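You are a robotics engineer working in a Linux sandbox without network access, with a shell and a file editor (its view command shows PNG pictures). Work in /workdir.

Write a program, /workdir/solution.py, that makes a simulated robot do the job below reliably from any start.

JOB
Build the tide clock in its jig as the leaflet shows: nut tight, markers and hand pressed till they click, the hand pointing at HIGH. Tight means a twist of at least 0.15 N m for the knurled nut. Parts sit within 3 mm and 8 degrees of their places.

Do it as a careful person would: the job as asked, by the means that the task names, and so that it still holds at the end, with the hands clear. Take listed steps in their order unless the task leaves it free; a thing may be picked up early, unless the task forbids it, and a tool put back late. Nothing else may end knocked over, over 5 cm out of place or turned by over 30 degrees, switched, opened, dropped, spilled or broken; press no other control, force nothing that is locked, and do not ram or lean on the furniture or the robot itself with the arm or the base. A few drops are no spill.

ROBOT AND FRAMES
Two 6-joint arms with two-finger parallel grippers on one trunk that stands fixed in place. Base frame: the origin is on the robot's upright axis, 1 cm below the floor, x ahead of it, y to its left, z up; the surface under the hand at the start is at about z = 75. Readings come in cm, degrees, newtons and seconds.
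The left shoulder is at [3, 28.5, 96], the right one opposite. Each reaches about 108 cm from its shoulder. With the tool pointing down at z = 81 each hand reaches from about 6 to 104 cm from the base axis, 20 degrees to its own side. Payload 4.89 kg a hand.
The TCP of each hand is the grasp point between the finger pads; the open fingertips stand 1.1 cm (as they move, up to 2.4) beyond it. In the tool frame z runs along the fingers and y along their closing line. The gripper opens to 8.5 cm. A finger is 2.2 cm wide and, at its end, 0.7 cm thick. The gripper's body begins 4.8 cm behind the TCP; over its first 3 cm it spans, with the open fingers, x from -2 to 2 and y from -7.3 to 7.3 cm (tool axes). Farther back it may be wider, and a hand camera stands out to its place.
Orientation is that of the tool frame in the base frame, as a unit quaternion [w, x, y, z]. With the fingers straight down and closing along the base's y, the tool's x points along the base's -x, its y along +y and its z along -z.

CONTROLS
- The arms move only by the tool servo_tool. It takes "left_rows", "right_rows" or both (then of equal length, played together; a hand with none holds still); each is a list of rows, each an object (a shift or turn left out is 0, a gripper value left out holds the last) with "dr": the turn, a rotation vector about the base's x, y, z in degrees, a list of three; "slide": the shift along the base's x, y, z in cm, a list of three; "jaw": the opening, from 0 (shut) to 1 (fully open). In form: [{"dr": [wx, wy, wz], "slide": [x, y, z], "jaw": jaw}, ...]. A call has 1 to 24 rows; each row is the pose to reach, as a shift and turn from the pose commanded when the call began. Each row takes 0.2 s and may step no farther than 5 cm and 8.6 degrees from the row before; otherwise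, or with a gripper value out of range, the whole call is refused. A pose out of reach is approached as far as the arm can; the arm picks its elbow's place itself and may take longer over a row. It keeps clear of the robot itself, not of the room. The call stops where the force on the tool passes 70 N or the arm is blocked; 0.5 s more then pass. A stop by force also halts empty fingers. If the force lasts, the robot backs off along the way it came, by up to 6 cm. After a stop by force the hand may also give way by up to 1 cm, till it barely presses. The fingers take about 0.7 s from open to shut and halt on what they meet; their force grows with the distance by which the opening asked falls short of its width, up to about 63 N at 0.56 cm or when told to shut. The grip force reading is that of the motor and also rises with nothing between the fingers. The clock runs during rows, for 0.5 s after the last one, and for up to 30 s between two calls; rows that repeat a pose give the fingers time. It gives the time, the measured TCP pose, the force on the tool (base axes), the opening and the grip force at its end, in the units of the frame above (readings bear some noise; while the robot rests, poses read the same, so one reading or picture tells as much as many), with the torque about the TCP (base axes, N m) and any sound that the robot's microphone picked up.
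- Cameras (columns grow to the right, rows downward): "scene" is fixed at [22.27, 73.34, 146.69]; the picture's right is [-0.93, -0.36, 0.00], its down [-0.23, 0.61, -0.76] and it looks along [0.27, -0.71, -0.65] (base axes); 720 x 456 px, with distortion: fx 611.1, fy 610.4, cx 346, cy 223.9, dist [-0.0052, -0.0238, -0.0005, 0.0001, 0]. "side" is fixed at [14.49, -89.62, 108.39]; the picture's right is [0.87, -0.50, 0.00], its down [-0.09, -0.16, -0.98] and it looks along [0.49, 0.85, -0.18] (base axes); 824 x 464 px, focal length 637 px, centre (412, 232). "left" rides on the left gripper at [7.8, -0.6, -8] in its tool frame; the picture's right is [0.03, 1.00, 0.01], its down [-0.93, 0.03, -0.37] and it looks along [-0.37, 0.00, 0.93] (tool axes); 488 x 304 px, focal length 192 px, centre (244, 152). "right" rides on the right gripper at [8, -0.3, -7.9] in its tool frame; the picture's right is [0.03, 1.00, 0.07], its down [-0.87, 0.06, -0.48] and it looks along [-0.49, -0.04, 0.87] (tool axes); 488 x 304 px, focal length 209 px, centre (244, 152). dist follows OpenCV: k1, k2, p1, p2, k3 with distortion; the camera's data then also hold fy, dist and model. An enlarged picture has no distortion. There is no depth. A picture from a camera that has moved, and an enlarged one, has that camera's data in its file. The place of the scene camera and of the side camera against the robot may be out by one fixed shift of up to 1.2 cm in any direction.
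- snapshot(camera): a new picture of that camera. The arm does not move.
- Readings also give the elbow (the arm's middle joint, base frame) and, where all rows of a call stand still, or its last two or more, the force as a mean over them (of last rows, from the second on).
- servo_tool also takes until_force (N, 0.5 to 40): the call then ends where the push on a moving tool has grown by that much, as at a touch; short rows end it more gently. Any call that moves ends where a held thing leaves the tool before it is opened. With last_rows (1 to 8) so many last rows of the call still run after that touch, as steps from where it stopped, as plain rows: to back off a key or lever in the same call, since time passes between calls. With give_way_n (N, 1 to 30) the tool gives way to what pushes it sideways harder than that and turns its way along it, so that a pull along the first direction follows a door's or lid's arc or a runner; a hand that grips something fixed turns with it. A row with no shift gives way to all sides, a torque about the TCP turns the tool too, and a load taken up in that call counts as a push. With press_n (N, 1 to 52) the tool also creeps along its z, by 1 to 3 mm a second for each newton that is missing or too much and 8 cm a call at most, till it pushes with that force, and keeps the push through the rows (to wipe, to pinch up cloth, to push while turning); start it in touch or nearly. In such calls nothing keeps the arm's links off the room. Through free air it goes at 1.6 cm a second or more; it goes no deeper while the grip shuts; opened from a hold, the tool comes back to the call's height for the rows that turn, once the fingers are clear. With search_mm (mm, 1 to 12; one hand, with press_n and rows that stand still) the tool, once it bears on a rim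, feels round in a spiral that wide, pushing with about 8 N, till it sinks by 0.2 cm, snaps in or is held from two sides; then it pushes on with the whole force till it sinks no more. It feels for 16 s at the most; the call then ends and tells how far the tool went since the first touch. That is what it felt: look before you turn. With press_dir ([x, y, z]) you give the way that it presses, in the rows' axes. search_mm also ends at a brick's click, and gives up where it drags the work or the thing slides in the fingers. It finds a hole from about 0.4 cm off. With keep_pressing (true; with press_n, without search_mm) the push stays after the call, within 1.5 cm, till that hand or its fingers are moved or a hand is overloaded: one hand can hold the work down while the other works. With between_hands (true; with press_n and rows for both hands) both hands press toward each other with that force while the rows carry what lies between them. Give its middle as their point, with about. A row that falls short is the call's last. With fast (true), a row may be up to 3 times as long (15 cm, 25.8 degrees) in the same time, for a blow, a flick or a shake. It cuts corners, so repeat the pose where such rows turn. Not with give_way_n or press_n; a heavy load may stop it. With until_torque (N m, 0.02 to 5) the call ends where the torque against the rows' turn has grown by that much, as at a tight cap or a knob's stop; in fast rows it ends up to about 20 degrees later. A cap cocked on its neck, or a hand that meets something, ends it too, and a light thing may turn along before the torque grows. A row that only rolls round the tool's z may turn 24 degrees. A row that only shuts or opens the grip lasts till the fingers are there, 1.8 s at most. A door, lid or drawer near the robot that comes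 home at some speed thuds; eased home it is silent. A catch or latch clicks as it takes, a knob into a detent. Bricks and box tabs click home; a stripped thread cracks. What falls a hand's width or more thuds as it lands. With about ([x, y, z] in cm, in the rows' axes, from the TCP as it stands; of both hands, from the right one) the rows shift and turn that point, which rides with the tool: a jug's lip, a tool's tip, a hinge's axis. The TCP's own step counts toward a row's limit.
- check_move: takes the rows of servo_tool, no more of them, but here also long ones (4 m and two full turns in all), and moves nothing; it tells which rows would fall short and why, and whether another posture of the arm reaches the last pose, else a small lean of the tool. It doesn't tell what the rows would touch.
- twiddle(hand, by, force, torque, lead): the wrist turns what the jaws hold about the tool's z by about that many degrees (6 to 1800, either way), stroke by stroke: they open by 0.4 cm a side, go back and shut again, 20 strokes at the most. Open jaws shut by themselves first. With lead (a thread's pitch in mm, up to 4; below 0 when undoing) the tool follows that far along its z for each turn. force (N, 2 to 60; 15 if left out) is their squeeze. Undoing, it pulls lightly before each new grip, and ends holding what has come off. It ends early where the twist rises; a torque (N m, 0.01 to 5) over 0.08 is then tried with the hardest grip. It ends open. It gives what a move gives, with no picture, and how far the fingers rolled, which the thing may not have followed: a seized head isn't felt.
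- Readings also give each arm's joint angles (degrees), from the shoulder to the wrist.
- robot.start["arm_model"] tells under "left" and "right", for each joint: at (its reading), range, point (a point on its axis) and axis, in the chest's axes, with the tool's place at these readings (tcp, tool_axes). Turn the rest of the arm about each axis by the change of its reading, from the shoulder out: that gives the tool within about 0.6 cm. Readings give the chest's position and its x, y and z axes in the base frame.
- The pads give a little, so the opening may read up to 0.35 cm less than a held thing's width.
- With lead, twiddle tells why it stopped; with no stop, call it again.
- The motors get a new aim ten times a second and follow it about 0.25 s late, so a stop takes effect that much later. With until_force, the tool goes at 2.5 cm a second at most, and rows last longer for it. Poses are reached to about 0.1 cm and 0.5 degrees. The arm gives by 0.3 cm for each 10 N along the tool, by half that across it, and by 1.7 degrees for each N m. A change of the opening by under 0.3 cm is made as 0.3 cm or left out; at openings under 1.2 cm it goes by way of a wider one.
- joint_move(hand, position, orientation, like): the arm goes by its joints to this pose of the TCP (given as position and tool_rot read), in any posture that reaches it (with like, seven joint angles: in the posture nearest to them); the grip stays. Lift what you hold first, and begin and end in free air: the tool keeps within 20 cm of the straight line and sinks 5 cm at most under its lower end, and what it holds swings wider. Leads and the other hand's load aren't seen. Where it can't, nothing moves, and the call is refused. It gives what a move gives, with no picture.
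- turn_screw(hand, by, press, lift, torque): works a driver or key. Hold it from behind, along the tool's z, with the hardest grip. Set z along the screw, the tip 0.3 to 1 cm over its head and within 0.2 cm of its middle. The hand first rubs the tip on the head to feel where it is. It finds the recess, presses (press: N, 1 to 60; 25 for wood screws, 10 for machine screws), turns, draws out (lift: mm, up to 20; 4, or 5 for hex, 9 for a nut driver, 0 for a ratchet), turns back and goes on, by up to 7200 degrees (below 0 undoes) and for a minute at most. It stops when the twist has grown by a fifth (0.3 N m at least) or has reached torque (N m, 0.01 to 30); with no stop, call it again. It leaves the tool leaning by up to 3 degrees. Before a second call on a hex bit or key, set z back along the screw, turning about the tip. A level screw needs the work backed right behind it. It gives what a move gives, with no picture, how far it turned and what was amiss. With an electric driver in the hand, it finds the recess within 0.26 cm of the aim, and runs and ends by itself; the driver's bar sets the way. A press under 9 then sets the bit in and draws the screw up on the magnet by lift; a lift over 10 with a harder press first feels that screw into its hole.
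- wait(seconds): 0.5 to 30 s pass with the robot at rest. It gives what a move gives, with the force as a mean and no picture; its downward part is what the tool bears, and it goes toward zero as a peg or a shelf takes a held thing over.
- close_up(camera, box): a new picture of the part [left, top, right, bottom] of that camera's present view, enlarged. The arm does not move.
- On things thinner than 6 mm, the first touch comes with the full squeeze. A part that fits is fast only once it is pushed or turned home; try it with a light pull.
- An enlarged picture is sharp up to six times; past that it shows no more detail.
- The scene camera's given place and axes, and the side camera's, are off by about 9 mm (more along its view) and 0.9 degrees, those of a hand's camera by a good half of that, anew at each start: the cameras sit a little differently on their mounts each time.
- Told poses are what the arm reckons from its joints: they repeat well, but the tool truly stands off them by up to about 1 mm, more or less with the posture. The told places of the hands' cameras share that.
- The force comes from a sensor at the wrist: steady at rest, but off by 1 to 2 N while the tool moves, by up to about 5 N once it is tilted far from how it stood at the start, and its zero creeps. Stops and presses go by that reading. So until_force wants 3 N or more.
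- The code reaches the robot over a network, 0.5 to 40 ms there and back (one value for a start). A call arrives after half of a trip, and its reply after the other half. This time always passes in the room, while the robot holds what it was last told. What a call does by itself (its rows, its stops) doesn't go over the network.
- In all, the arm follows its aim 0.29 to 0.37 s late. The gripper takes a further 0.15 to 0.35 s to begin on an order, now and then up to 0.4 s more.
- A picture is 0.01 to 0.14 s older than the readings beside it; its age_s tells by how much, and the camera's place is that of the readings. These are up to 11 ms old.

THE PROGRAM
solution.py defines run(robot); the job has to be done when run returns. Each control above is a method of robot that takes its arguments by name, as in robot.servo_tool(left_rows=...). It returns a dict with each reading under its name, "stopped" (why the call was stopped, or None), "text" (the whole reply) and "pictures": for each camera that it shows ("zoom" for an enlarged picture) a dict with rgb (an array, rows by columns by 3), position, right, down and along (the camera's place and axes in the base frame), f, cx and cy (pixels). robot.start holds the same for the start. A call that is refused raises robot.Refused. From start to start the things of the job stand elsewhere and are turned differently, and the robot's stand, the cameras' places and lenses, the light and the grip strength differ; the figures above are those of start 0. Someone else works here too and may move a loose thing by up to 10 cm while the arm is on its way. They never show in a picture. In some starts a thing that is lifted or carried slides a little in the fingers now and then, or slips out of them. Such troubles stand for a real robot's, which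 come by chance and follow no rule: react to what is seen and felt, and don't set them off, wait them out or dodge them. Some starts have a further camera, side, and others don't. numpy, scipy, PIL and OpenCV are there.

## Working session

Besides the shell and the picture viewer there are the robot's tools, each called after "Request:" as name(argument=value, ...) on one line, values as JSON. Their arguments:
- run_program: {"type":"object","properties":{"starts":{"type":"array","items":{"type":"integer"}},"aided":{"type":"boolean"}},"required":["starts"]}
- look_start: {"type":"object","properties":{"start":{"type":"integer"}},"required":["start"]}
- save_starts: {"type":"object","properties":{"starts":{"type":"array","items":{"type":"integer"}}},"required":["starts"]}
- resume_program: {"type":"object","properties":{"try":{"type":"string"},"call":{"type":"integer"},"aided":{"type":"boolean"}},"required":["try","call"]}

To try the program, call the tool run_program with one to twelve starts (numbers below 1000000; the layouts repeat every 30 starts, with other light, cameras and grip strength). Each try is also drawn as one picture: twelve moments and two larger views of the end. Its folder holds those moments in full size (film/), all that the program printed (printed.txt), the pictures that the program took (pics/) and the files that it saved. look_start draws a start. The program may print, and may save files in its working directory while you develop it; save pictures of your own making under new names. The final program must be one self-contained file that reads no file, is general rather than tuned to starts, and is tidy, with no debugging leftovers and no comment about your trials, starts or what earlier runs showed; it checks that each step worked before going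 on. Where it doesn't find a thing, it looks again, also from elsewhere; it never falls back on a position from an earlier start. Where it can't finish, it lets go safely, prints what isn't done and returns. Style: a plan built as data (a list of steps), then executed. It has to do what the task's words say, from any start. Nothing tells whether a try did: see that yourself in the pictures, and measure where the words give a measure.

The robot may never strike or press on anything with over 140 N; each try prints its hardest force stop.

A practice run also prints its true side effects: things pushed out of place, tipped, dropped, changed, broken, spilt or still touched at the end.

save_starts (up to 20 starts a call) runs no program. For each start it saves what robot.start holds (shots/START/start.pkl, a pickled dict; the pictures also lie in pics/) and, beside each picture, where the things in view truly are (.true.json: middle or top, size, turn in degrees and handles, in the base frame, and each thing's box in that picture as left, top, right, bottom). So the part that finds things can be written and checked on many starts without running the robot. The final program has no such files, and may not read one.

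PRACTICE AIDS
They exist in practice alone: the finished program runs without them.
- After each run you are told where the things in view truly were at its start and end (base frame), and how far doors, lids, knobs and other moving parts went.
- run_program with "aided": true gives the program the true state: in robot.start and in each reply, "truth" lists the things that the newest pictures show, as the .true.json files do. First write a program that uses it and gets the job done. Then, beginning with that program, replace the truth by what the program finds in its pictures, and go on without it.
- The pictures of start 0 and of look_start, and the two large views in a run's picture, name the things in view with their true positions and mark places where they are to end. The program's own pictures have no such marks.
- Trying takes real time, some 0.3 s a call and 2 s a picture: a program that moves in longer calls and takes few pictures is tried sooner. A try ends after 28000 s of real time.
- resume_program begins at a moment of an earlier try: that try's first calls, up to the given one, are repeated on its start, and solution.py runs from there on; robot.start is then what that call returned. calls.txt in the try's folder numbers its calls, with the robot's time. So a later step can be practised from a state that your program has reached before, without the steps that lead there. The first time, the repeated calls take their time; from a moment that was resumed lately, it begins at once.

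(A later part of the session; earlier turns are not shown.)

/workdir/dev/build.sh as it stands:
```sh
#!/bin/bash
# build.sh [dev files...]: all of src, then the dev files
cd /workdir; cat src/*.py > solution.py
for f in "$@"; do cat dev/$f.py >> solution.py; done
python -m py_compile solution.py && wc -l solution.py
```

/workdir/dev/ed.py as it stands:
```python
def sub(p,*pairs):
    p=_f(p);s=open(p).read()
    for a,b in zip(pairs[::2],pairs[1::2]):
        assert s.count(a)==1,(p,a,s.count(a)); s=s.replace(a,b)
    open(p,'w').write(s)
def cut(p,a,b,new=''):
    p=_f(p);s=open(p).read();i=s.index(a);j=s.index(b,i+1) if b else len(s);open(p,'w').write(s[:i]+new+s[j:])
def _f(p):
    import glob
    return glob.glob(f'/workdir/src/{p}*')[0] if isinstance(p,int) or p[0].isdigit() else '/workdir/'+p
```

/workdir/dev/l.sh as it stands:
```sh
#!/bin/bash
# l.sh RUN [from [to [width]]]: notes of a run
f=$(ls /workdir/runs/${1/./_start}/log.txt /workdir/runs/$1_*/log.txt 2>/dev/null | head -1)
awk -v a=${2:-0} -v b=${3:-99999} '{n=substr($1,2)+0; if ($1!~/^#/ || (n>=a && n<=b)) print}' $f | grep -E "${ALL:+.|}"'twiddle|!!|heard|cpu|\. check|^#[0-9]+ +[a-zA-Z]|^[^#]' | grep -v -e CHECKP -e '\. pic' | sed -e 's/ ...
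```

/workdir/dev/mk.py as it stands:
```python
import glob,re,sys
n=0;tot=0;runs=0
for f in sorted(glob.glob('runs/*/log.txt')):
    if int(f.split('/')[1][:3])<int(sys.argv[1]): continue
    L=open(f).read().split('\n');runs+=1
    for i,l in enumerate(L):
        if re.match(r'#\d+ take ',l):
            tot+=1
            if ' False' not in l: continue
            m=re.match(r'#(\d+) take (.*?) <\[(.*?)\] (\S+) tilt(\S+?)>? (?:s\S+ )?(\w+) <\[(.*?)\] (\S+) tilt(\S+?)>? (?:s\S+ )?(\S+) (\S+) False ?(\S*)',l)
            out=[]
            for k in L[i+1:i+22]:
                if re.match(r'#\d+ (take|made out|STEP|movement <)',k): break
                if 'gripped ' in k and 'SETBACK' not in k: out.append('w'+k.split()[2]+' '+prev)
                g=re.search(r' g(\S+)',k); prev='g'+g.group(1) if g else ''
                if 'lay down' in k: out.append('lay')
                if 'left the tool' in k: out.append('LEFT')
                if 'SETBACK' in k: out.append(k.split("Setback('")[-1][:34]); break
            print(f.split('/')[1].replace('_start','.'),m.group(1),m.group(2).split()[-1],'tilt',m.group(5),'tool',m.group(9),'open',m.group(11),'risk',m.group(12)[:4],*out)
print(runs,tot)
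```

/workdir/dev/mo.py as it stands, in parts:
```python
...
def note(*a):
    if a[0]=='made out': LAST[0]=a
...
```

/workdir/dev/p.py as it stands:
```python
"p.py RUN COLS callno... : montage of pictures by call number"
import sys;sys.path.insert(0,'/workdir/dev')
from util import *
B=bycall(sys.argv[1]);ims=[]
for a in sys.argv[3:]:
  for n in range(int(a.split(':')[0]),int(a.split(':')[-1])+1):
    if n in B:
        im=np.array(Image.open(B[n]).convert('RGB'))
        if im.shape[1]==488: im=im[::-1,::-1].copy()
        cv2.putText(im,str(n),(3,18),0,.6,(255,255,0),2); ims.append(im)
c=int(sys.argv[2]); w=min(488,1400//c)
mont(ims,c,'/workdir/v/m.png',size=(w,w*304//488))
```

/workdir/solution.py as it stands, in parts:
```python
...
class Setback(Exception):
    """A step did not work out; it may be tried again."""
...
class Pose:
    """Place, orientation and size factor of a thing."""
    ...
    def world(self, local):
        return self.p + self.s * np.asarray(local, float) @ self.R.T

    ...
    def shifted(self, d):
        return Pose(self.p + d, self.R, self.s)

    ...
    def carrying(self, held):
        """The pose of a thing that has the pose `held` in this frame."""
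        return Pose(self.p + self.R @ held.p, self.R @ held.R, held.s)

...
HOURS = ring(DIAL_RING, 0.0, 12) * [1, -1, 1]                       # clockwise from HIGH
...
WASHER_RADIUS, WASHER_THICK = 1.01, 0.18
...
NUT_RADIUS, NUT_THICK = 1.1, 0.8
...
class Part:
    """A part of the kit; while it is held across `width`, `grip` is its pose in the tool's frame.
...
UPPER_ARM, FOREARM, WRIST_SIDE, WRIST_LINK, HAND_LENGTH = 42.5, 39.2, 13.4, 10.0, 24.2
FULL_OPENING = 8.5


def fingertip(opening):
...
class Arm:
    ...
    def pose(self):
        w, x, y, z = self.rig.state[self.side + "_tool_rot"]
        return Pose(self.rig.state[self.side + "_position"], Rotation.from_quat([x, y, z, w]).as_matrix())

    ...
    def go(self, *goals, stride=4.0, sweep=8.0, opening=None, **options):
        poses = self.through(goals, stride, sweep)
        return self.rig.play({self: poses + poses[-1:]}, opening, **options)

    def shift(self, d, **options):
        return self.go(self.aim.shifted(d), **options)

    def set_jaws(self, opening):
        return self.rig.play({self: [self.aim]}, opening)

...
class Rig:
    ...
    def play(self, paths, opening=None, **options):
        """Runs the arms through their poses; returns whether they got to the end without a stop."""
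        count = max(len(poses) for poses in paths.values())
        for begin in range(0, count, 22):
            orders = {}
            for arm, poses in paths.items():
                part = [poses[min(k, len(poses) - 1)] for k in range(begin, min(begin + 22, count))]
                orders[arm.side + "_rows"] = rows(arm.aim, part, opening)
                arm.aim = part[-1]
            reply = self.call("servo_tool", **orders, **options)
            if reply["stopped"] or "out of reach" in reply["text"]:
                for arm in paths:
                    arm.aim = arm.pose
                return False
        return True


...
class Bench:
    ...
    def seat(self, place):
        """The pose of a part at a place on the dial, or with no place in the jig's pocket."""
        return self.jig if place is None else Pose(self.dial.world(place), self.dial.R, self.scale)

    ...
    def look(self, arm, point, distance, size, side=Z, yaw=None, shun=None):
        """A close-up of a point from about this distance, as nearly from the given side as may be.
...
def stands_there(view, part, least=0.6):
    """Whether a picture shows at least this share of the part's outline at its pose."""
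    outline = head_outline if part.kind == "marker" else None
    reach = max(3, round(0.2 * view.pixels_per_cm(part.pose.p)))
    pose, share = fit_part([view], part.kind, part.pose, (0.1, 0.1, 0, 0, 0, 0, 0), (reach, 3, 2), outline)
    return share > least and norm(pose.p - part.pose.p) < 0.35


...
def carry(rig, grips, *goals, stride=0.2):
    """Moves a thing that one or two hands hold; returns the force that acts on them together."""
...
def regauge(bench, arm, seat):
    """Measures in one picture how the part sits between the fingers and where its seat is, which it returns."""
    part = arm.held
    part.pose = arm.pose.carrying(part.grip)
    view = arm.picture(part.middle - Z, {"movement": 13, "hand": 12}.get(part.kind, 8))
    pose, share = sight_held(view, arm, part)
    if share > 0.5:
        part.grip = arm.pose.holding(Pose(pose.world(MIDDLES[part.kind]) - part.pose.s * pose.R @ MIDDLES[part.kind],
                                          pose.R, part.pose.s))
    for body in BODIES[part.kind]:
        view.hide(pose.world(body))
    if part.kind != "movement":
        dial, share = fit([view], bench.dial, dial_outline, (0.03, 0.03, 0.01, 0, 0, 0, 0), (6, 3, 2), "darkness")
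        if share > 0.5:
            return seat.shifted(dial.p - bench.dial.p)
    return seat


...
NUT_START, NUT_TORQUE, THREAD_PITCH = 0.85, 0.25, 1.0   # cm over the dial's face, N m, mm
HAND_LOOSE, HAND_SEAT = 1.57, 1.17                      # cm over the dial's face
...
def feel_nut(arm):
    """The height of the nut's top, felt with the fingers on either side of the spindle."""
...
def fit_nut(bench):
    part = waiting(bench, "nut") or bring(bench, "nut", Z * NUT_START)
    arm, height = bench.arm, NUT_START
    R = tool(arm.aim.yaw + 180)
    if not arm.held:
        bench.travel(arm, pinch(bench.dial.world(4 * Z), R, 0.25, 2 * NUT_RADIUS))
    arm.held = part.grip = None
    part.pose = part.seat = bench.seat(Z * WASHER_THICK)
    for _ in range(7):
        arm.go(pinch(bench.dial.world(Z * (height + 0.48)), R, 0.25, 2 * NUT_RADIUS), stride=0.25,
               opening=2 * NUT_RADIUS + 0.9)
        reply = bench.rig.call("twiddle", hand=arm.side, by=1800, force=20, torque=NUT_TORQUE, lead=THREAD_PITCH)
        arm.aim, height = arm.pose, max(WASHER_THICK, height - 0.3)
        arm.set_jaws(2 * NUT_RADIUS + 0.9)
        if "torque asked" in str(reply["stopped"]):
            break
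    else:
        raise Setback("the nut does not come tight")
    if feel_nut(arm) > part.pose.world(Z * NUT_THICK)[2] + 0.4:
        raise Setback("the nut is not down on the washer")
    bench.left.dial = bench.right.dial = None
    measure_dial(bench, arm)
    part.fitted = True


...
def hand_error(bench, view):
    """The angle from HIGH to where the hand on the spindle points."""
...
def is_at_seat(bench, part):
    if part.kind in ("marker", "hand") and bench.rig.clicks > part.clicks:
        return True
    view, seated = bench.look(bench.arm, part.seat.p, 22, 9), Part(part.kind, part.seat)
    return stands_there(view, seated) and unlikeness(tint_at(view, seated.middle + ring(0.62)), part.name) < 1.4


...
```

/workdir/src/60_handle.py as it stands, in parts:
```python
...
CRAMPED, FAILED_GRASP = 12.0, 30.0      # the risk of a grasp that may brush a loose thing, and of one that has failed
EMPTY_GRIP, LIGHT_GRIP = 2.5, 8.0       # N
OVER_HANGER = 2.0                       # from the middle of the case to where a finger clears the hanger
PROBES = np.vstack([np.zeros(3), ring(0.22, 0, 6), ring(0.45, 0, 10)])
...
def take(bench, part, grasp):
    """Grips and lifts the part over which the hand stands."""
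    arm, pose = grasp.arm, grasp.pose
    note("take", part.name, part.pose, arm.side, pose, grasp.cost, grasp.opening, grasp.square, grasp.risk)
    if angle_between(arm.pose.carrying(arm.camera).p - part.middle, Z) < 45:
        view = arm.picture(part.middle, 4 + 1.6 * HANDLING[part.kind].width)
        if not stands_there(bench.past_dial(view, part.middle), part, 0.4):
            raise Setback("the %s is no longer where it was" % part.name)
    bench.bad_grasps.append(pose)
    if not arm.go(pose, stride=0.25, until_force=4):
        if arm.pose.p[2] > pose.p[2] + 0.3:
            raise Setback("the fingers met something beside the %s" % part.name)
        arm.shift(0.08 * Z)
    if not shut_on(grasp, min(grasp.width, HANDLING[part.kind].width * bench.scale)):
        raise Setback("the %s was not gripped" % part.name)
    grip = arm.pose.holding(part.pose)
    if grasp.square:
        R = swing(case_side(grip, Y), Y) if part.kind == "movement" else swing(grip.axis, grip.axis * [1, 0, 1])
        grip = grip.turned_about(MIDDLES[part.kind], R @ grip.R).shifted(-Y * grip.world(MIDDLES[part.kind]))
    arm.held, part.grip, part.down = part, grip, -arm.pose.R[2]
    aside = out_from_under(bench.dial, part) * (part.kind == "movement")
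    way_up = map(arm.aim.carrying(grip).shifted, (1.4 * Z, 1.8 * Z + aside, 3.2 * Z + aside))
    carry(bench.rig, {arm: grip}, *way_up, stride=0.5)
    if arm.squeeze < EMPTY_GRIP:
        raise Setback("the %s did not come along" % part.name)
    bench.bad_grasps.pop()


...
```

```bash
cd /workdir && cp dev/solution_054.py solution.py; grep -n "STEP" runs/060_start88/log.txt | head -8; a=$(grep "STEP screw" runs/060_start88/log.txt | cut -d' ' -f1 | tr -d '#'); b=$(grep "STEP press the blue" runs/060_start88/log.txt | cut -d' ' -f1 | tr -d '#'); ALL=1 dev/l.sh 060.88 $a $b 260; python dev/p.py 060_start88 4 $((a-16)):$((b+12))
```

```text
42:#47 STEP set the movement into the jig
77:#80 STEP lay the dial over the movement
170:#162 STEP look over the small parts
217:#201 STEP put the washer on
247:#225 STEP screw the nut tight
300:#273 STEP press the blue marker in at 12 o'clock
334:#300 STEP press the white marker in at 3 o'clock
390:#349 STEP press the brown marker in at 6 o'clock
#225 stands washer [ 0.03 -0.05 0. ] 0.860
#225 STEP screw the nut tight
#227 . t295.0 R[33.95 3.42 83.52] F[ 0.5 -0.3 0. ] T[0.07 0.03 0.01] w8.53 g0.1 
#230 . t299.2 R[30.2 3.45 83.53] F[ 0.4 0. -0.3] T[0.03 0.02 0. ] w8.53 g0.1 
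#231 made out nut <[32.02 2.37 73.23] yaw-0.0 tilt0.0> 0.925 [ 0.32 -0.63]
#234 . t304.2 R[32.03 2.37 78.8 ] F[ 0. -0.1 0.2] T[ 0.04 -0.04 0.01] w3.28 g0.0 
#234 take nut <[32.02 2.37 73.23] yaw-0.0 tilt0.0> right <[32.02 2.37 75.8 ] yaw-150.0 tilt180.0> 2.213 3.313 True 0.000
#235 stands nut [ 0.03 -0.01 0. ] 0.935
#236 . t307.5 {'until_force': 4} R[32.03 2.34 75.79] F[ 0.5 -0.4 0.3] T[0.06 0.04 0.01] w3.28 g0.0 
#237 . t308.8 R[32.03 2.34 75.79] F[ 0.9 -0.1 0.4] T[0.01 0.09 0. ] w2.16 g23.8 
#237 gripped 2.160 2.213
#238 . t311.0 R[32.07 2.36 79.02] F[ 0. 0. -0.7] T[ 0.02 -0.03 -0.02] w2.16 g24.2 
#240 . t313.5 R[46.34 11.58 83.88] F[-0.2 -0.2 -0.4] T[ 0.05 -0.06 -0.01] w2.12 g23.6 
#240 bring nut <[46.31 11.56 80.54] yaw-136.5 tilt179.9>
#241 regauge nut [ 0.06 -0.04 0.05] 1.006 0.818
#241 seat [ 0.03 -0. 0. ] 0.768
#242 . t315.0 R[46.39 11.62 82.9 ] F[ 0.1 -0.1 -0.1] T[ 0.04 -0.01 0. ] w1.68 g0.1 {'stopped': 'stopped in row 6 (right hand): the held thing left the tool'}
#243 . t316.6 R[46.35 11.62 82.13] F[-0.1 -0.2 -0.1] T[ 0.03 -0.03 -0.01] w1.68 g0.0 
#244 . t318.3 R[46.35 11.65 81.39] F[0.2 0. 0.1] T[ 0.02 -0.02 0.01] w1.68 g0.1 
#245 . t319.5 R[46.36 11.63 81.02] F[0.3 0. 0.2] T[0.02 0.02 0. ] w1.68 g0.0 
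#246 . t320.8 R[46.36 11.61 80.69] F[ 0.1 -0.3 0.5] T[ 0.05 -0.01 -0.01] w1.68 g0.1 
#247 . t322.0 R[46.35 11.63 80.37] F[ 0.1 -0.3 0.5] T[ 0.04 -0.02 -0.01] w1.68 g0.0 
#248 . t323.0 R[46.35 11.63 80.39] F[ 0.1 -0.2 0.3] T[ 0.04 -0.02 -0.01] w1.68 g0.2 
#248 felt [0. 0. 0.] [0. 0. 0.] -0.193 -0.250 [0.2 0. 0.4]
#249 . t324.3 R[46.26 11.59 80.6 ] F[ 0.4 -0.3 -0.2] T[ 0.07 0.01 -0.02] w3.08 g0.0 
#250 . t397.5 twiddle R[46.38 11.55 80.53] F[-0.1 -0.2 -0.2] T[ 0.05 -0.05 -0.01] w1.28 g0.0 {'fingers rolled': 575.0, 'strokes': 10}
#251 . t398.9 R[46.38 11.55 80.53] F[-0.1 -0.2 0. ] T[ 0.04 -0.05 -0.01] w3.08 g0.0 
#252 . t400.8 R[46.37 11.58 80.33] F[0.2 0.1 0.2] T[-0.01 -0.01 -0.01] w3.08 g0.1 
#253 . t473.7 twiddle R[46.37 11.53 80.57] F[0.4 0.2 0.5] T[-0.02 0.01 0. ] w1.28 g0.0 {'fingers rolled': 574.0, 'strokes': 10}
#254 . t474.9 R[46.37 11.53 80.57] F[0.6 0. 0.1] T[ 0.01 0.04 -0.01] w3.08 g0.1 
#255 . t476.7 R[46.36 11.57 80. ] F[-0.2 -0.1 0.2] T[ 0.01 -0.08 0. ] w3.08 g0.1 
#256 . t519.5 twiddle R[46.43 11.58 79.96] F[0.1 0.2 0. ] T[-0.03 -0.03 0.01] w1.32 g0.0 {'stopped': 'it turns too hard, or the strokes slip, at about 0.22 N m', 'fingers rolled': 187.0, 'strokes': 5}
#257 . t521.0 R[46.43 11.59 79.96] F[ 0.4 0.4 -0.2] T[-0.06 0.01 0.01] w3.12 g0.1 
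#258 . t522.8 R[46.33 11.53 79.94] F[ 0.5 -0.4 -0.5] T[0.05 0.03 0. ] w3.12 g0.1 
#259 . t565.2 twiddle R[46.45 11.57 79.87] F[0.3 0.3 0.1] T[-0.04 -0.01 0. ] w1.32 g0.2 {'stopped': 'it turns too hard, or the strokes slip, at about 0.22 N m', 'fingers rolled': 187.0, 'strokes': 5}
#260 . t566.5 R[46.45 11.57 79.87] F[0.6 0.1 0. ] T[-0.01 0.03 -0.01] w3.12 g0.0 
#261 . t568.3 R[46.3 11.57 79.97] F[ 0.4 -0.1 0. ] T[ 0.01 0.01 -0.03] w3.12 g0.1 
#262 . t611.1 twiddle R[46.26 11.57 79.97] F[ 0.3 0.4 -0.2] T[-0.05 0. 0. ] w1.32 g0.0 {'stopped': 'the twist at the wrist rose to the torque asked for', 'fingers rolled': 187.0, 'strokes': 5}
#263 . t612.3 R[46.26 11.57 79.96] F[ 0.6 0. -0.1] T[ 0. 0.04 -0.01] w3.12 g0.1 
#264 . t613.6 R[46.26 11.56 81.46] F[ 0.2 0.2 -0.1] T[-0.04 -0.01 -0.02] w3.12 g0.1 
#265 . t614.8 R[46.26 11.56 81.46] F[ 0. 0.3 -0.2] T[-0.05 -0.04 -0.02] w1.32 g0.1 
#266 . t617.3 {'until_force': 4} R[46.25 11.57 79.95] F[ 0.6 -0.4 0.6] T[0.05 0.06 0. ] w1.32 g0.2 
#266 nut top -0.589
#267 . t618.9 R[46.25 11.58 82.96] F[ 0.4 0. -0.5] T[ 0. 0. -0.02] w1.32 g0.0 
#269 . t620.8 R[47.19 12.65 89.52] F[-0.3 -0.3 -0.1] T[ 0.05 -0.08 -0.01] w8.53 g0.0 
#272 . t625.0 R[44.92 11.73 89.49] F[0.2 0.2 0.1] T[-0.03 0. -0.01] w8.53 g0.1 
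#273 dial measured right <[46.42 11.55 77.13] yaw-0.7 tilt0.2> 0.976
#273 STEP press the blue marker in at 12 o'clock
```

View /workdir/v/m.png

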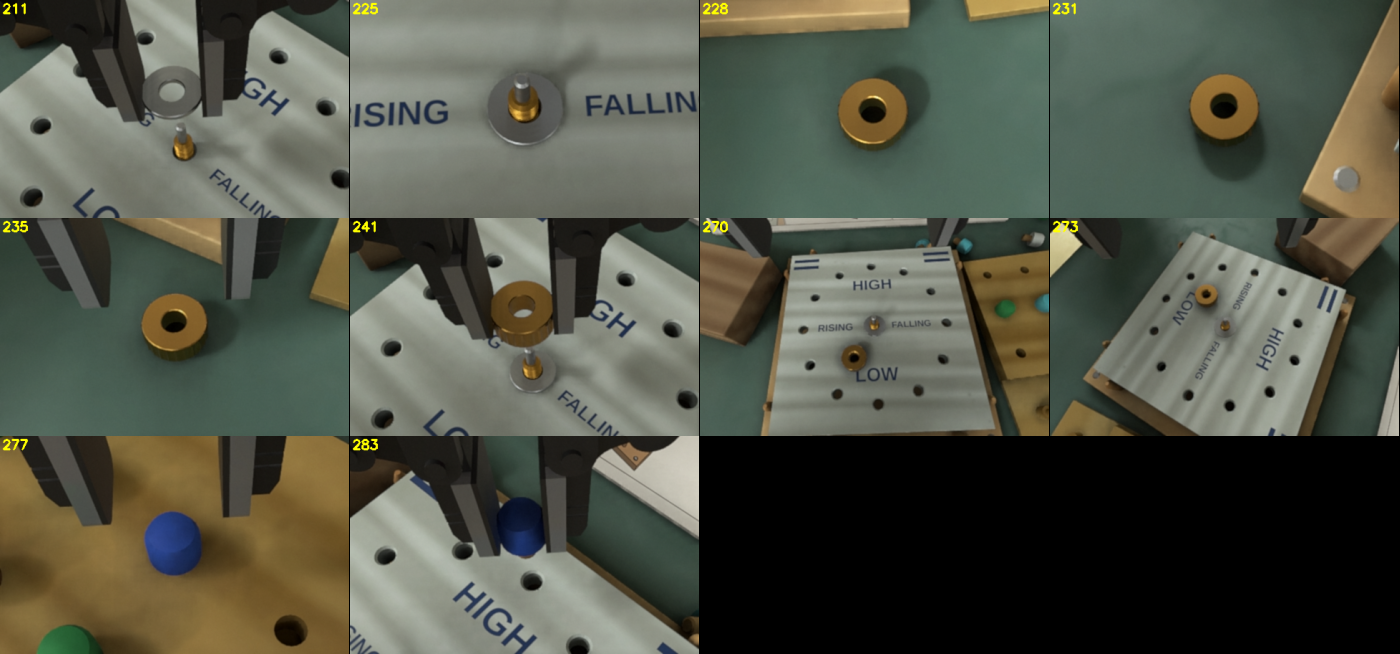

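```bash
cd /workdir && grep -n -E "arm\.(go|shift|set_jaws)\(|\.play\(|\.held" src/*.py | cut -c5-150; echo; grep -h "nut top" runs/*/log.txt | awk '{print $4}' | sort -n | awk '{a[NR]=$1} END{print NR": "a[1],a[2],a[3],a[4],"...",a[int(NR/2)],"...",a[NR-3],a[NR-2],a[NR-1],a[NR]}'; grep -h " twiddle " runs/0[3-6]*/log.txt | grep -o " w[0-9.]* " | sort | uniq -c | awk '{printf "%s ",$2}'; echo; grep -h "stands washer" runs/0[3-6]*/log.txt | awk '{print $NF}' | sort -n | head -12 | tr '\n' ' '; echo; grep -A2 "left the tool" runs/0[3-6]*/log.txt | awk '/left the tool/{if(l&&!s)print l; l=substr($0,1,60);s=0} /SETBACK|DROPPED/{s=1} END{if(!s)print l}'; python dev/mk.py 60 | cut -c1-130
```

```text
40_arm.py:36:        self.held = self.dial = None
40_arm.py:116:        return self.rig.play({self: poses + poses[-1:]}, opening, **options)
40_arm.py:122:        return self.rig.play({self: [self.aim]}, opening)
45_bench.py:100:        load = arm.held.grip.world(np.vstack(BODIES[arm.held.kind])) if arm.held else np.zeros((1, 3))
45_bench.py:134:                    if not arm.go(*corners, opening=opening) or norm(arm.pose.p - goal.p) > 0.6:
45_bench.py:180:        if arm.go(pose.shifted(-0.8 * Z), stride=0.2, until_force=4):
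50_survey.py:59:    arm.shift(4 * Z)
60_handle.py:189:        arm.set_jaws(opening)
60_handle.py:205:    if not arm.go(pose, stride=0.25, until_force=4):
60_handle.py:208:        arm.shift(0.08 * Z)
60_handle.py:215:    arm.held, part.grip, part.down = part, grip, -arm.pose.R[2]
60_handle.py:237:    if not rig.play({arm: [pose.holder(grip) for pose in poses] for arm, grip in grips.items()}):
60_handle.py:260:    part = arm.held
60_handle.py:301:    part = arm.held
60_handle.py:303:    arm.go(Pose(np.r_[arm.aim.p[:2], max(arm.aim.p[2], arm.pose.p[2])], arm.aim.R))
60_handle.py:304:    arm.set_jaws(max(arm.opening, HANDLING[part.kind].width * part.pose.s - 0.1) + 0.9)
60_handle.py:305:    arm.held = part.grip = None
60_handle.py:306:    arm.shift((5.0 if part.kind == "movement" else 3.2) * Z, stride=0.8)
60_handle.py:324:    part, obstacles = arm.held, bench.obstacles()
60_handle.py:338:    part = arm.held
60_handle.py:347:    arm.go(pose.shifted(-0.6 * Z), stride=0.25, until_force=4)
60_handle.py:413:        arm.go(pose.shifted((handling.entry + 0.9) * Z), stride=0.25)
65_dial.py:96:            if not arm.go(bench.hover(arm, poses, 4.0, SPREAD), stride=0.4, until_force=5):
65_dial.py:98:            arm.go(*(arm.aim.shifted(-depth * outward) for depth in (3.2, 2.2)), stride=0.25)
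65_dial.py:99:            arm.shift(4 * Z, stride=0.8)
65_dial.py:117:        rig.play({arm: [dial.holder(grip)] * 2 for arm, grip in grips.items()})
65_dial.py:137:    if not bench.rig.play({arm: glide(arm.aim, (pose,), 0.4) for arm, pose in wide.items()}, until_force=5):
65_dial.py:148:        rig.play({arm: glide(arm.aim, (start.holder(grip),), 0.25) for arm, grip in grips.items()})
65_dial.py:166:        rig.play({arm: glide(arm.aim, (pose, pose.shifted(6 * Z)), 0.5) for arm, pose in aside.items()})
70_job.py:69:    arm.shift(1.5 * Z, stride=0.8)
70_job.py:70:    arm.set_jaws(1.35)
70_job.py:71:    arm.shift(-1.5 * Z, stride=0.2, until_force=4)
70_job.py:74:    arm.shift(3 * Z, stride=0.8)
70_job.py:82:    if not arm.held:
70_job.py:84:    arm.held = part.grip = None
70_job.py:87:        arm.go(pinch(bench.dial.world(Z * (height + 0.48)), R, 0.25, 2 * NUT_RADIUS), stride=0.25,
70_job.py:91:        arm.set_jaws(2 * NUT_RADIUS + 0.9)
70_job.py:108:        if not arm.shift(-0.3 * Z):
70_job.py:110:    arm.go(Pose(np.r_[arm.aim.p[:2], arm.pose.p[2]], arm.aim.R), stride=0.8)
70_job.py:121:        arm.shift(3 * Z)
70_job.py:150:    arm.go(pose, stride=0.25)
70_job.py:151:    arm.set_jaws(0.0)
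70_job.py:157:    arm.set_jaws(arm.opening + 1.2)
70_job.py:158:    arm.shift(3 * Z, stride=0.8)
70_job.py:167:        arm.go(Pose(arm.aim.p, turn(-error * Z) @ arm.aim.R), sweep=3.0)
70_job.py:191:    arm.shift(3 * Z)
70_job.py:219:    part = arm.held
70_job.py:221:        arm.shift(Z * np.clip(bench.table + 12 - arm.pose.p[2], 0, 4), stride=0.8)
70_job.py:226:        arm.held = part.grip = None
70_job.py:228:        arm.set_jaws(arm.opening + 0.6)
70_job.py:229:        arm.shift(4 * Z, stride=0.8)

51: -0.589 0.090 0.097 0.100 ... 0.122 ... 0.150 0.151 0.153 0.163
w0.0 w1.28 w1.32 w2.96 w3.0 w3.08 w3.1 w3.13 w3.14 w3.15 w3.16 w3.17 w3.19 w3.2 w3.23 w3.24 w3.25 w3.26 w3.27 w3.28 w3.29 w3.32 w3.36 w3.37 w3.39 w3.4 w3.41 w3.43 w3.44 w3.45 w3.46 w3.47 w3.48 w3.49 w3.51 w3.53 
0.257 0.314 0.314 0.342 0.351 0.361 0.378 0.378 0.405 0.414 0.417 0.429 
runs/030_start67/log.txt:#64   . t70.6   L[52.28 15.6  87.34
runs/030_start67/log.txt:#85   . t95.1   L[56.04 14.85 78.52
runs/031_start64/log.txt:#284   . t400.1   R[ 57.86 -15.97  
runs/031_start64/log.txt:#301   . t421.5   R[ 57.68 -16.03  
runs/031_start64/log.txt:#318   . t447.5   R[ 57.66 -15.57  
runs/031_start64/log.txt:#337   . t471.3   R[ 57.69 -15.84  
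runs/032_start64/log.txt:#320 !!  . t451.3   R[ 57.71 -15.99
runs/032_start64/log.txt:#336 !!  . t473.9   R[ 57.76 -15.93
runs/032_start64/log.txt:#352 !!  . t494.2   R[ 56.94 -15.42
runs/032_start64/log.txt:#368 !!  . t515.5   R[ 57.26 -15.81
runs/060_start128/log.txt:#618   . t985.3   R[ 36.8  -15.63 
runs/060_start88/log.txt:#242   . t315.0   R[46.39 11.62 82.
runs/060_start88/log.txt:#589   . t1083.5   R[59.05  5.3  76
060.128 527 marker tilt 90.0 tool 180.0 open 3.636 risk 0.00 w2.540 g18.7 lay
060.128 609 marker tilt 117.8 tool 150.0 open 3.365 risk 0.00 w2.180 g18.3 lay LEFT
060.230 431 marker tilt 180.0 tool 150.0 open 1.966 risk 0.00 w0.840 g64.5 lay
060.230 535 marker tilt 90.0 tool 180.0 open 3.050 risk 0.00 w2.360 g23.2 lay
060.230 634 marker tilt 90.0 tool 180.0 open 3.731 risk 0.00 w2.600 g21.3 lay
060.68 481 marker tilt 120.2 tool 165.0 open 3.510 risk 0.30 the fingers met something beside t
060.68 494 marker tilt 121.4 tool 180.0 open 3.114 risk 9.36 w2.010 g16.0 lay
060.78 592 marker tilt 90.0 tool 165.0 open 3.475 risk 0.00 w2.350 g20.6 lay
060.81 456 marker tilt 90.0 tool 165.0 open 2.902 risk 0.00 w1.790 g16.1 lay
060.88 308 marker tilt 90.0 tool 180.0 open 3.464 risk 0.00 w2.360 g16.7 lay
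060.88 584 marker tilt 90.0 tool 165.0 open 3.545 risk 0.00 LEFT LEFT w1.000 g0.0 the aqua marker was not gripped') 
060.88 718 marker tilt 90.0 tool 180.0 open 3.464 risk 0.00 w2.360 g16.0 lay
060.95 418 marker tilt 107.1 tool 165.0 open 3.575 risk 0.00 w2.400 g16.6 lay
060.95 570 marker tilt 90.0 tool 180.0 open 3.628 risk 0.00 w2.520 g16.4 lay
060.98 521 marker tilt 90.0 tool 180.0 open 3.637 risk 0.00 w2.510 g17.9 lay
060.98 602 marker tilt 121.9 tool 150.0 open 3.335 risk 0.00 w1.980 g18.4 lay
8 161
```

```bash
cd /workdir && sed -n '/^def grip_dial\|^def move_dial/,$p' src/65_dial.py; grep -n "^def " src/65_dial.py
```

```text
def move_dial(bench, grips, way, goal, entry):
    """Takes the dial between both hands and sets it down at the goal, or else back where it was."""
    rig, start, passed = bench.rig, bench.dial, []
    flank_dial(bench, grips)
    unloaded = {arm: arm.pose.R.T @ arm.force for arm in grips}
    bench.left.dial = bench.right.dial = None
    try:
        rig.play({arm: glide(arm.aim, (start.holder(grip),), 0.25) for arm, grip in grips.items()})
        grips = squeeze(rig, grips, start, unloaded)
        for corner in way:
            carry(rig, grips, corner, stride=0.8)
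            passed.append(corner)
            grips = squeeze(rig, grips, corner, unloaded)
        seen = dial_in_view(bench.left, way[-1])
        grips = {arm: arm.aim.holding(seen) for arm in grips}
        if not feel_in(rig, grips, goal, entry, 0.4, -0.3):
            raise Setback("the dial did not go into its place")
        bench.dial = goal
    except Setback:
        if passed and squeezing_force(grips, unloaded) > SQUEEZE / 3:
            carry(rig, grips, *passed[::-1], stride=0.8)
            feel_in(rig, grips, start, 0.5, np.inf, -0.3)
        raise
    finally:
        aside = {arm: arm.aim.shifted(-0.85 * arm.aim.R @ inward(grip)) for arm, grip in grips.items()}
        rig.play({arm: glide(arm.aim, (pose, pose.shifted(6 * Z)), 0.5) for arm, pose in aside.items()})


12:def edge_grip(scale, side, facing, lean, sway, level):
21:def inward(grip):
26:def apart(grips, gap):
30:def dial_ways(bench, start, goal):
39:def dial_plans(bench, start, goal, limit):
70:def next_dial_move(bench, seat):
86:def coax_dial(bench):
105:def squeezing_force(grips, unloaded):
109:def squeeze(rig, grips, dial, unloaded):
121:def dial_in_view(arm, expected):
130:def flank_dial(bench, grips):
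141:def move_dial(bench, grips, way, goal, entry):
```

```bash
cd /workdir && ALL=1 dev/l.sh 060.128 609 628 175; echo; ALL=1 dev/l.sh 060.88 582 604 175; echo; ALL=1 dev/l.sh 060.68 465 500 150 | grep -E "take|made|FORCE|SETB|gripped"; grep -H " twiddle .* w0.0" runs/0[3-6]*/log.txt | cut -c1-220; grep -H "stands washer" runs/0[3-6]*/log.txt | awk '$NF<0.6{print $1,$NF}' | sed 's/runs.//;s/_start/./;s/.log.txt//' | tr '\n' ' '
```

```text
#609 . t966.6 R[ 45.41 -18.59 79.41] F[-0.9 -1.1 -1.3] T[ 0.23 -0.11 -0.05] w3.35 g0.1 
#609 take aqua marker <[ 45.7 -17.67 74.55] axis-133 tilt117.8> right <[ 45.49 -18.61 76.38] axis92 tilt150.0> 0.240 3.365 False 0.000
#610 stands aqua marker [ 0.02 -0.02 0. ] 0.821
#611 . t970.1 {'until_force': 4} R[ 45.45 -18.63 76.41] F[-0.5 -1.4 -0.8] T[ 0.24 -0.06 -0.03] w3.35 g0.0 
#612 . t971.7 R[ 45.44 -18.63 76.41] F[-1.1 -1.8 2. ] T[ 0.28 -0.02 -0.02] w2.18 g18.3 
#612 gripped 2.180 1.774
#613 . t973.9 R[ 45.45 -18.63 79.57] F[ 0.3 -1.2 -1.6] T[0.28 0.03 0.01] w2.18 g18.0 
#615 . t979.5 R[ 38.74 -16.36 81.37] F[-0.1 -0.4 -1.3] T[ 0.12 -0.01 0. ] w2.18 g18.1 
#616 . t981.7 R[ 36.77 -15.73 78.61] F[-0.2 0.2 -0.7] T[-0.02 -0.01 0.02] w2.18 g17.2 
#616 lay down aqua marker <[ 36.24 -15.37 74.13] axis81 tilt85.9>
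#617 . t984.8 {'until_force': 4} R[ 36.81 -15.63 76.16] F[-0.4 -0.2 -1.2] T[ 0.05 -0.04 0. ] w1.91 g30.3 {'stopped': 'stopped in row 13 (right hand): FORCE'}
#618 . t985.3 R[ 36.8 -15.63 76.18] F[-0.3 -0.4 -1. ] T[ 0.07 -0.03 0. ] w2.38 g1.4 {'stopped': 'stopped in row 2 (right hand): the held thing left the tool'}
#619 . t986.5 R[ 36.8 -15.63 76.18] F[-0.6 -0.5 -1. ] T[ 0.08 -0.08 -0.01] w3.31 g0.0 
#620 . t988.3 R[ 36.82 -15.62 79.37] F[-0.4 -0.3 -1.6] T[ 0.07 -0.03 -0.02] w3.31 g0.0 
#622 . t992.8 R[ 37.87 -14.65 84.28] F[-0.1 0.8 -0.7] T[-0.14 -0.02 -0.01] w8.5 g0.1 
#625 . t996.9 R[ 35.63 -13.49 84.27] F[ 0.8 -0.6 -1.2] T[0.09 0.11 0.01] w8.5 g0.0 
#626 made out marker <[ 36.58 -15.51 74.2 ] axis102 tilt90.0> 0.849 [-0.38 0.18]

#582 made out marker <[57.83 4.9 74.18] axis-47 tilt90.0> 0.650 [-0.61 0.07]
#584 . t1075.9 R[58.99 5.3 79.31] F[ 0.7 -0.5 -0.7] T[ 0.05 0.06 -0.03] w3.6 g0.2 
#584 take aqua marker <[57.83 4.9 74.18] axis-47 tilt90.0> right <[58.99 5.28 76.32] axis-152 tilt165.0> 0.156 3.545 False 0.000
#585 stands aqua marker [ 0.05 -0.06 0. ] 0.690
#586 . t1079.2 {'until_force': 4} R[59.03 5.34 76.48] F[ 0.8 -0.3 0.3] T[ 0.03 0.05 -0.01] w3.6 g0.0 {'stopped': 'stopped in row 13 (right hand): FORCE'}
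#587 . t1080.3 R[59. 5.33 76.55] F[ 0.6 -0.2 -0.6] T[ 0. 0.05 -0.02] w3.6 g0.1 
#588 . t1081.5 R[59. 5.34 76.55] F[ 1. -0.5 -0.3] T[ 0.02 0.09 -0.01] w2.2 g0.4 
#589 . t1083.5 R[59.05 5.3 76.73] F[ 1.6 -1.2 0.9] T[ 0.08 0.08 -0.04] w1.84 g0.2 {'stopped': 'stopped in row 1 (right hand): the held thing left the tool'}
#590 . t1085.0 R[59.06 5.29 76.76] F[ 1.3 -0.8 0. ] T[0. 0.09 0. ] w1.56 g0.3 
#591 . t1086.4 R[59.06 5.31 76.76] F[ 0.4 -0.5 1.7] T[ 0. 0.14 -0.03] w1.36 g3.6 
#592 . t1088.2 R[59.11 5.36 76.85] F[ 1. -0.7 -0.5] T[ 0.07 0.1 -0.04] w1.0 g0.0 {'stopped': 'stopped in row 1 (right hand): the held thing left the tool'}
#592 gripped 1.000 1.710
#592 SETBACK press the aqua marker in at 8 o'clock Setback('the aqua marker was not gripped') fit_marker set_in bring fetch take
#593 . t1089.5 R[59.11 5.36 76.85] F[ 0.9 -0.8 -0.7] T[ 0.1 0.09 -0.04] w1.59 g0.0 
#594 . t1091.3 R[59.09 5.35 80.86] F[ 1. -0.3 -0.7] T[ 0.02 0.1 -0.04] w1.59 g0.0 
#596 . t1093.7 R[60.47 4.83 83.42] F[ 0. -0.4 0.4] T[ 0.04 -0.04 -0.01] w8.53 g0.0 
#599 . t1097.9 R[56.88 6.15 83.39] F[ 0.4 -0.6 0. ] T[0.1 0.01 0.01] w8.53 g0.1 
#600 made out marker <[58.24 4.84 74.55] yaw-180.0 tilt180.0> 0.900 [-0.57 0.07]
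#602 . t1105.2 R[59.03 4.91 78.9 ] F[ 0.3 -0.2 -0.6] T[0.01 0.02 0. ] w2.88 g0.1 
#602 take aqua marker <[58.24 4.84 74.55] yaw-180.0 tilt180.0> right <[59.03 4.84 75.87] axis-180 tilt165.0> 6.226 2.810 True 5.150
#603 stands aqua marker [ 0. -0.01 0. ] 0.989
#604 . t1108.7 {'until_force': 4} R[59.03 4.87 75.91] F[ 0.7 -0.3 -0.1] T[ 0.04 0.05 -0.01] w2.88 g0.0 

#466 made out marker <[ 45.63 -17.56 74.69] axis-128 tilt121.8> 0.992 [-0.55 0.13]
#469 take aqua marker <[ 45.63 -17.56 74.69] axis-128 tilt121.8> right <[ 44.42 -19.12 76.04] axis52 tilt135.0> 9.187 2.374 True 0.000
#471 SETBACK press the aqua marker in at 8 o'clock Setback('the fingers met something beside the aqua marker') fit_marker set_in bring fetch take
#479 made out marker <[ 45.65 -17.55 74.59] axis-128 tilt120.2> 0.841 [-0.54 0.14]
#481 take aqua marker <[ 45.65 -17.55 74.59] axis-128 tilt120.2> right <[ 45.77 -18.54 76.41] axis112 tilt165.0> 3.873 3.510 False 0.305
#483 SETBACK press the aqua marker in at 8 o'clock Setback('the fingers met something beside the aqua marker') fit_marker set_in bring fetch take
#491 made out marker <[ 45.65 -17.57 74.55] axis-128 tilt121.4> 0.951 [-0.54 0.14]
#494 take aqua marker <[ 45.65 -17.57 74.55] axis-128 tilt121.4> right <[ 45.33 -18.34 76.26] yaw-97.8 tilt180.0> 8.844 3.114 False 9.365
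#497 gripped 2.010 1.774
runs/034_start64/log.txt:#290   . t412.2 twiddle {'hand': 'right', 'by': -200, 'force': 2} R[ 57.65 -15.93  76.78] F[-0.3 -0.5  1.1] T[ 0.08 -0.05  0.01] w0.0 g56.7 {'stopped': 'the grip shut on nothing', 'fingers rolled
runs/034_start64/log.txt:#306   . t451.4 twiddle {'hand': 'right', 'by': -200, 'force': 6} R[ 57.64 -15.99  76.84] F[0.  0.7 0.8] T[-0.08  0.01  0.  ] w0.0 g57.8 {'stopped': 'the grip shut on nothing', 'fingers rolled': 
033.45:#171 0.533 033.70:#304 0.314 033.70:#588 0.429 033.70:#861 0.429 033.70:#903 0.405 033.70:#957 0.432 033.70:#1042 0.457 033.70:#1072 0.486 033.70:#1120 0.378 033.70:#1201 0.500 033.70:#1245 0.429 033.70:#1281 0.486 033.70:#1341 0.378 033.70:#1431 0.314 033.70:#1473 0.541 033.70:#1551 0.486 033.70:#1647 0.457 033.70:#1683 0.486 033.70:#1764 0.414 033.70:#1767 0.514 033.70:#1863 0.257 033.70:#1899 0.432 033.70:#1974 0.500 033.70:#1983 0.351 035.61:#169 0.445 035.61:#359 0.486 035.61:#462 0.472 035.61:#524 0.417 035.70:#354 0.471 036.80:#475 0.500 039.85:#172 0.526 046.110:#457 0.361 046.110:#613 0.500 046.110:#711 0.472 046.170:#438 0.514 046.170:#546 0.459 046.350:#452 0.342 
```

```bash
cd /workdir/dev && PYTHONPATH=. python - <<'E'
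from ed import *
sub(40,"FULL_OPENING = 8.5\n","FULL_OPENING = 8.5\nEMPTY_GRIP, LIGHT_GRIP = 2.5, 8.0   # N\n",
'''        """Runs the arms through their poses; returns whether they got to the end without a stop."""
''','''        """Runs the arms through their poses; returns whether they got to the end without a stop.

        Losing a held part on the way is a setback.
        """
''',
'''            if reply["stopped"] or "out of reach" in reply["text"]:
                for arm in paths:
                    arm.aim = arm.pose
                return False
''','''            lost = [arm.held.name for arm in paths if arm.held and arm.squeeze < EMPTY_GRIP]
            if lost or reply["stopped"] or "out of reach" in reply["text"]:
                for arm in paths:
                    arm.aim = arm.pose
                if lost:
                    raise Setback("the %s slipped out of the fingers" % lost[0])
                return False
''')
sub(60,"EMPTY_GRIP, LIGHT_GRIP = 2.5, 8.0       # N\n","",
'''    if arm.squeeze < EMPTY_GRIP:
        raise Setback("the %s did not come along" % part.name)
''','',
'''    part.pose = arm.pose.carrying(part.grip)
    arm.go(Pose(np.r_''','''    part.pose = arm.pose.carrying(part.grip)
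    arm.held = part.grip = None
    arm.go(Pose(np.r_''',
'''0.1) + 0.9)
    arm.held = part.grip = None
''','''0.1) + 0.9)
''',
'''        arm.go(pose.shifted((handling.entry + 0.9) * Z), stride=0.25)
''','''        if not arm.go(pose.shifted((handling.entry + 0.9) * Z), stride=0.25):
            raise Setback("the %s was stopped above its place" % name)
''')
sub(70,'''        arm.aim, height = arm.pose, max(WASHER_THICK, height - 0.3)
''','''        arm.aim, height = arm.pose, max(WASHER_THICK, height - 0.3)
        if arm.opening < 2 * NUT_RADIUS * bench.scale - 0.35:
            part.seat = None
            raise Setback("the nut is not on the spindle")
''',
"if feel_nut(arm) > part.pose.world(Z * NUT_THICK)[2] + 0.4:","if not -0.2 < feel_nut(arm) - part.pose.world(Z * NUT_THICK)[2] < 0.4:")
E
cd ..; python - <<'E'
import glob,re,collections
dips=[];W=[];slips=collections.Counter()
for f in sorted(glob.glob('runs/*/log.txt')):
    if int(f.split('/')[1][:3])<25: continue
    L=open(f).read().split('\n');held=None;low=None
    for i,l in enumerate(L):
        if 'STEP screw' in l:
            k=[x for x in L[i-3:i] if 'stands washer' in x]
            if k: W.append(float(k[-1].split()[-1]))
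        m=re.match(r'#\d+ take (.*?) <',l)
        if m: name=m.group(1).split()[-1];held=None
        if re.match(r'#\d+ gripped',l): held=name;low=None
        if 'SETBACK' in l or 'STEP' in l: held=None
        m=re.search(r' w(\S+) g(\S+)',l)
        if held and m:
            w,g=map(float,m.groups())
            if 'left the tool' in l: slips[held]+=1
            if low and abs(w-low[0])<0.3 and g>5: dips.append((f,l[:40]))
            if low: held=None
            if g<5: low=(w,g)
print(dips,sorted(W)[:10],len(W),slips)
E
cat > dev/stressl.py <<'E'

# ---- dev stress: negative controls, and drops just above the seat
_RNG=[None]; _DONE=collections.Counter()
def _rng(b):
    if _RNG[0] is None: _RNG[0]=np.random.default_rng(int(abs(b.jig.p[0])*1000))
    return _RNG[0]
_LATE=globals().get('_LATE') or {'movement':1,'nut':3,'white marker':1,'hand':1}
_feel=feel_in;_BENCH=[None]
def feel_in(rig,grips,seat,entry,enough,lowest):
    arm,grip=next(iter(grips.items()));p=arm.held
    if p and _DONE[p.name]<_LATE.get(p.name,0):
        _DONE[p.name]+=1;r=_rng(_BENCH[0])
        off=np.r_[r.normal(0,0.17,2),entry+r.uniform(0.3,1.8)]
        carry(rig,grips,seat.shifted(off))
        w=arm.opening;arm.held=None
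        arm.set_jaws(w+0.8);arm.shift(1.5*Z);arm.held=p
        note('DROPPED',p.name,off)
        arm.set_jaws(w-0.5)
    return _feel(rig,grips,seat,entry,enough,lowest)
_fm,_fw,_fn,_fh=fit_movement,fit_washer,fit_nut,fit_hand
def fit_movement(b): _BENCH[0]=b;return _fm(b)
def _control(b,kind,place,colour=None):
    _BENCH[0]=b
    if not _DONE['c'+kind]:
        _DONE['c'+kind]=1;p=Part(kind,b.seat(place),colour);p.seat,p.clicks=p.pose,b.rig.clicks
        if kind=='washer': note('CONTROL washer look',stands_there(b.look(b.arm,p.middle,19,6,Z-0.3*X),p,0.45))
        note('CONTROL',kind,is_at_seat(b,p))
def fit_washer(b): _control(b,'washer',np.zeros(3));return _fw(b)
def fit_nut(b): _control(b,'nut',Z*NUT_START);_control(b,'marker',HOURS[3],'white');return _fn(b)
def fit_hand(b):
    if not _DONE['chand']:
        try: note('CONTROL hand seen',hand_error(b,b.look(b.arm,b.seat(Z*HAND_SEAT).p,19,14,Z-0.1*X)))
        except Setback: note('CONTROL hand not seen')
    _control(b,'hand',Z*HAND_LOOSE);return _fh(b)
E
dev/build.sh trace full stressl; echo "_STOP=5" >> solution.py
```

```text
[] [0.675, 0.71, 0.713, 0.725, 0.752, 0.795, 0.796, 0.796, 0.802, 0.803] 77 Counter({'nut': 6, 'movement': 6, 'marker': 2})
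2685 solution.py
```

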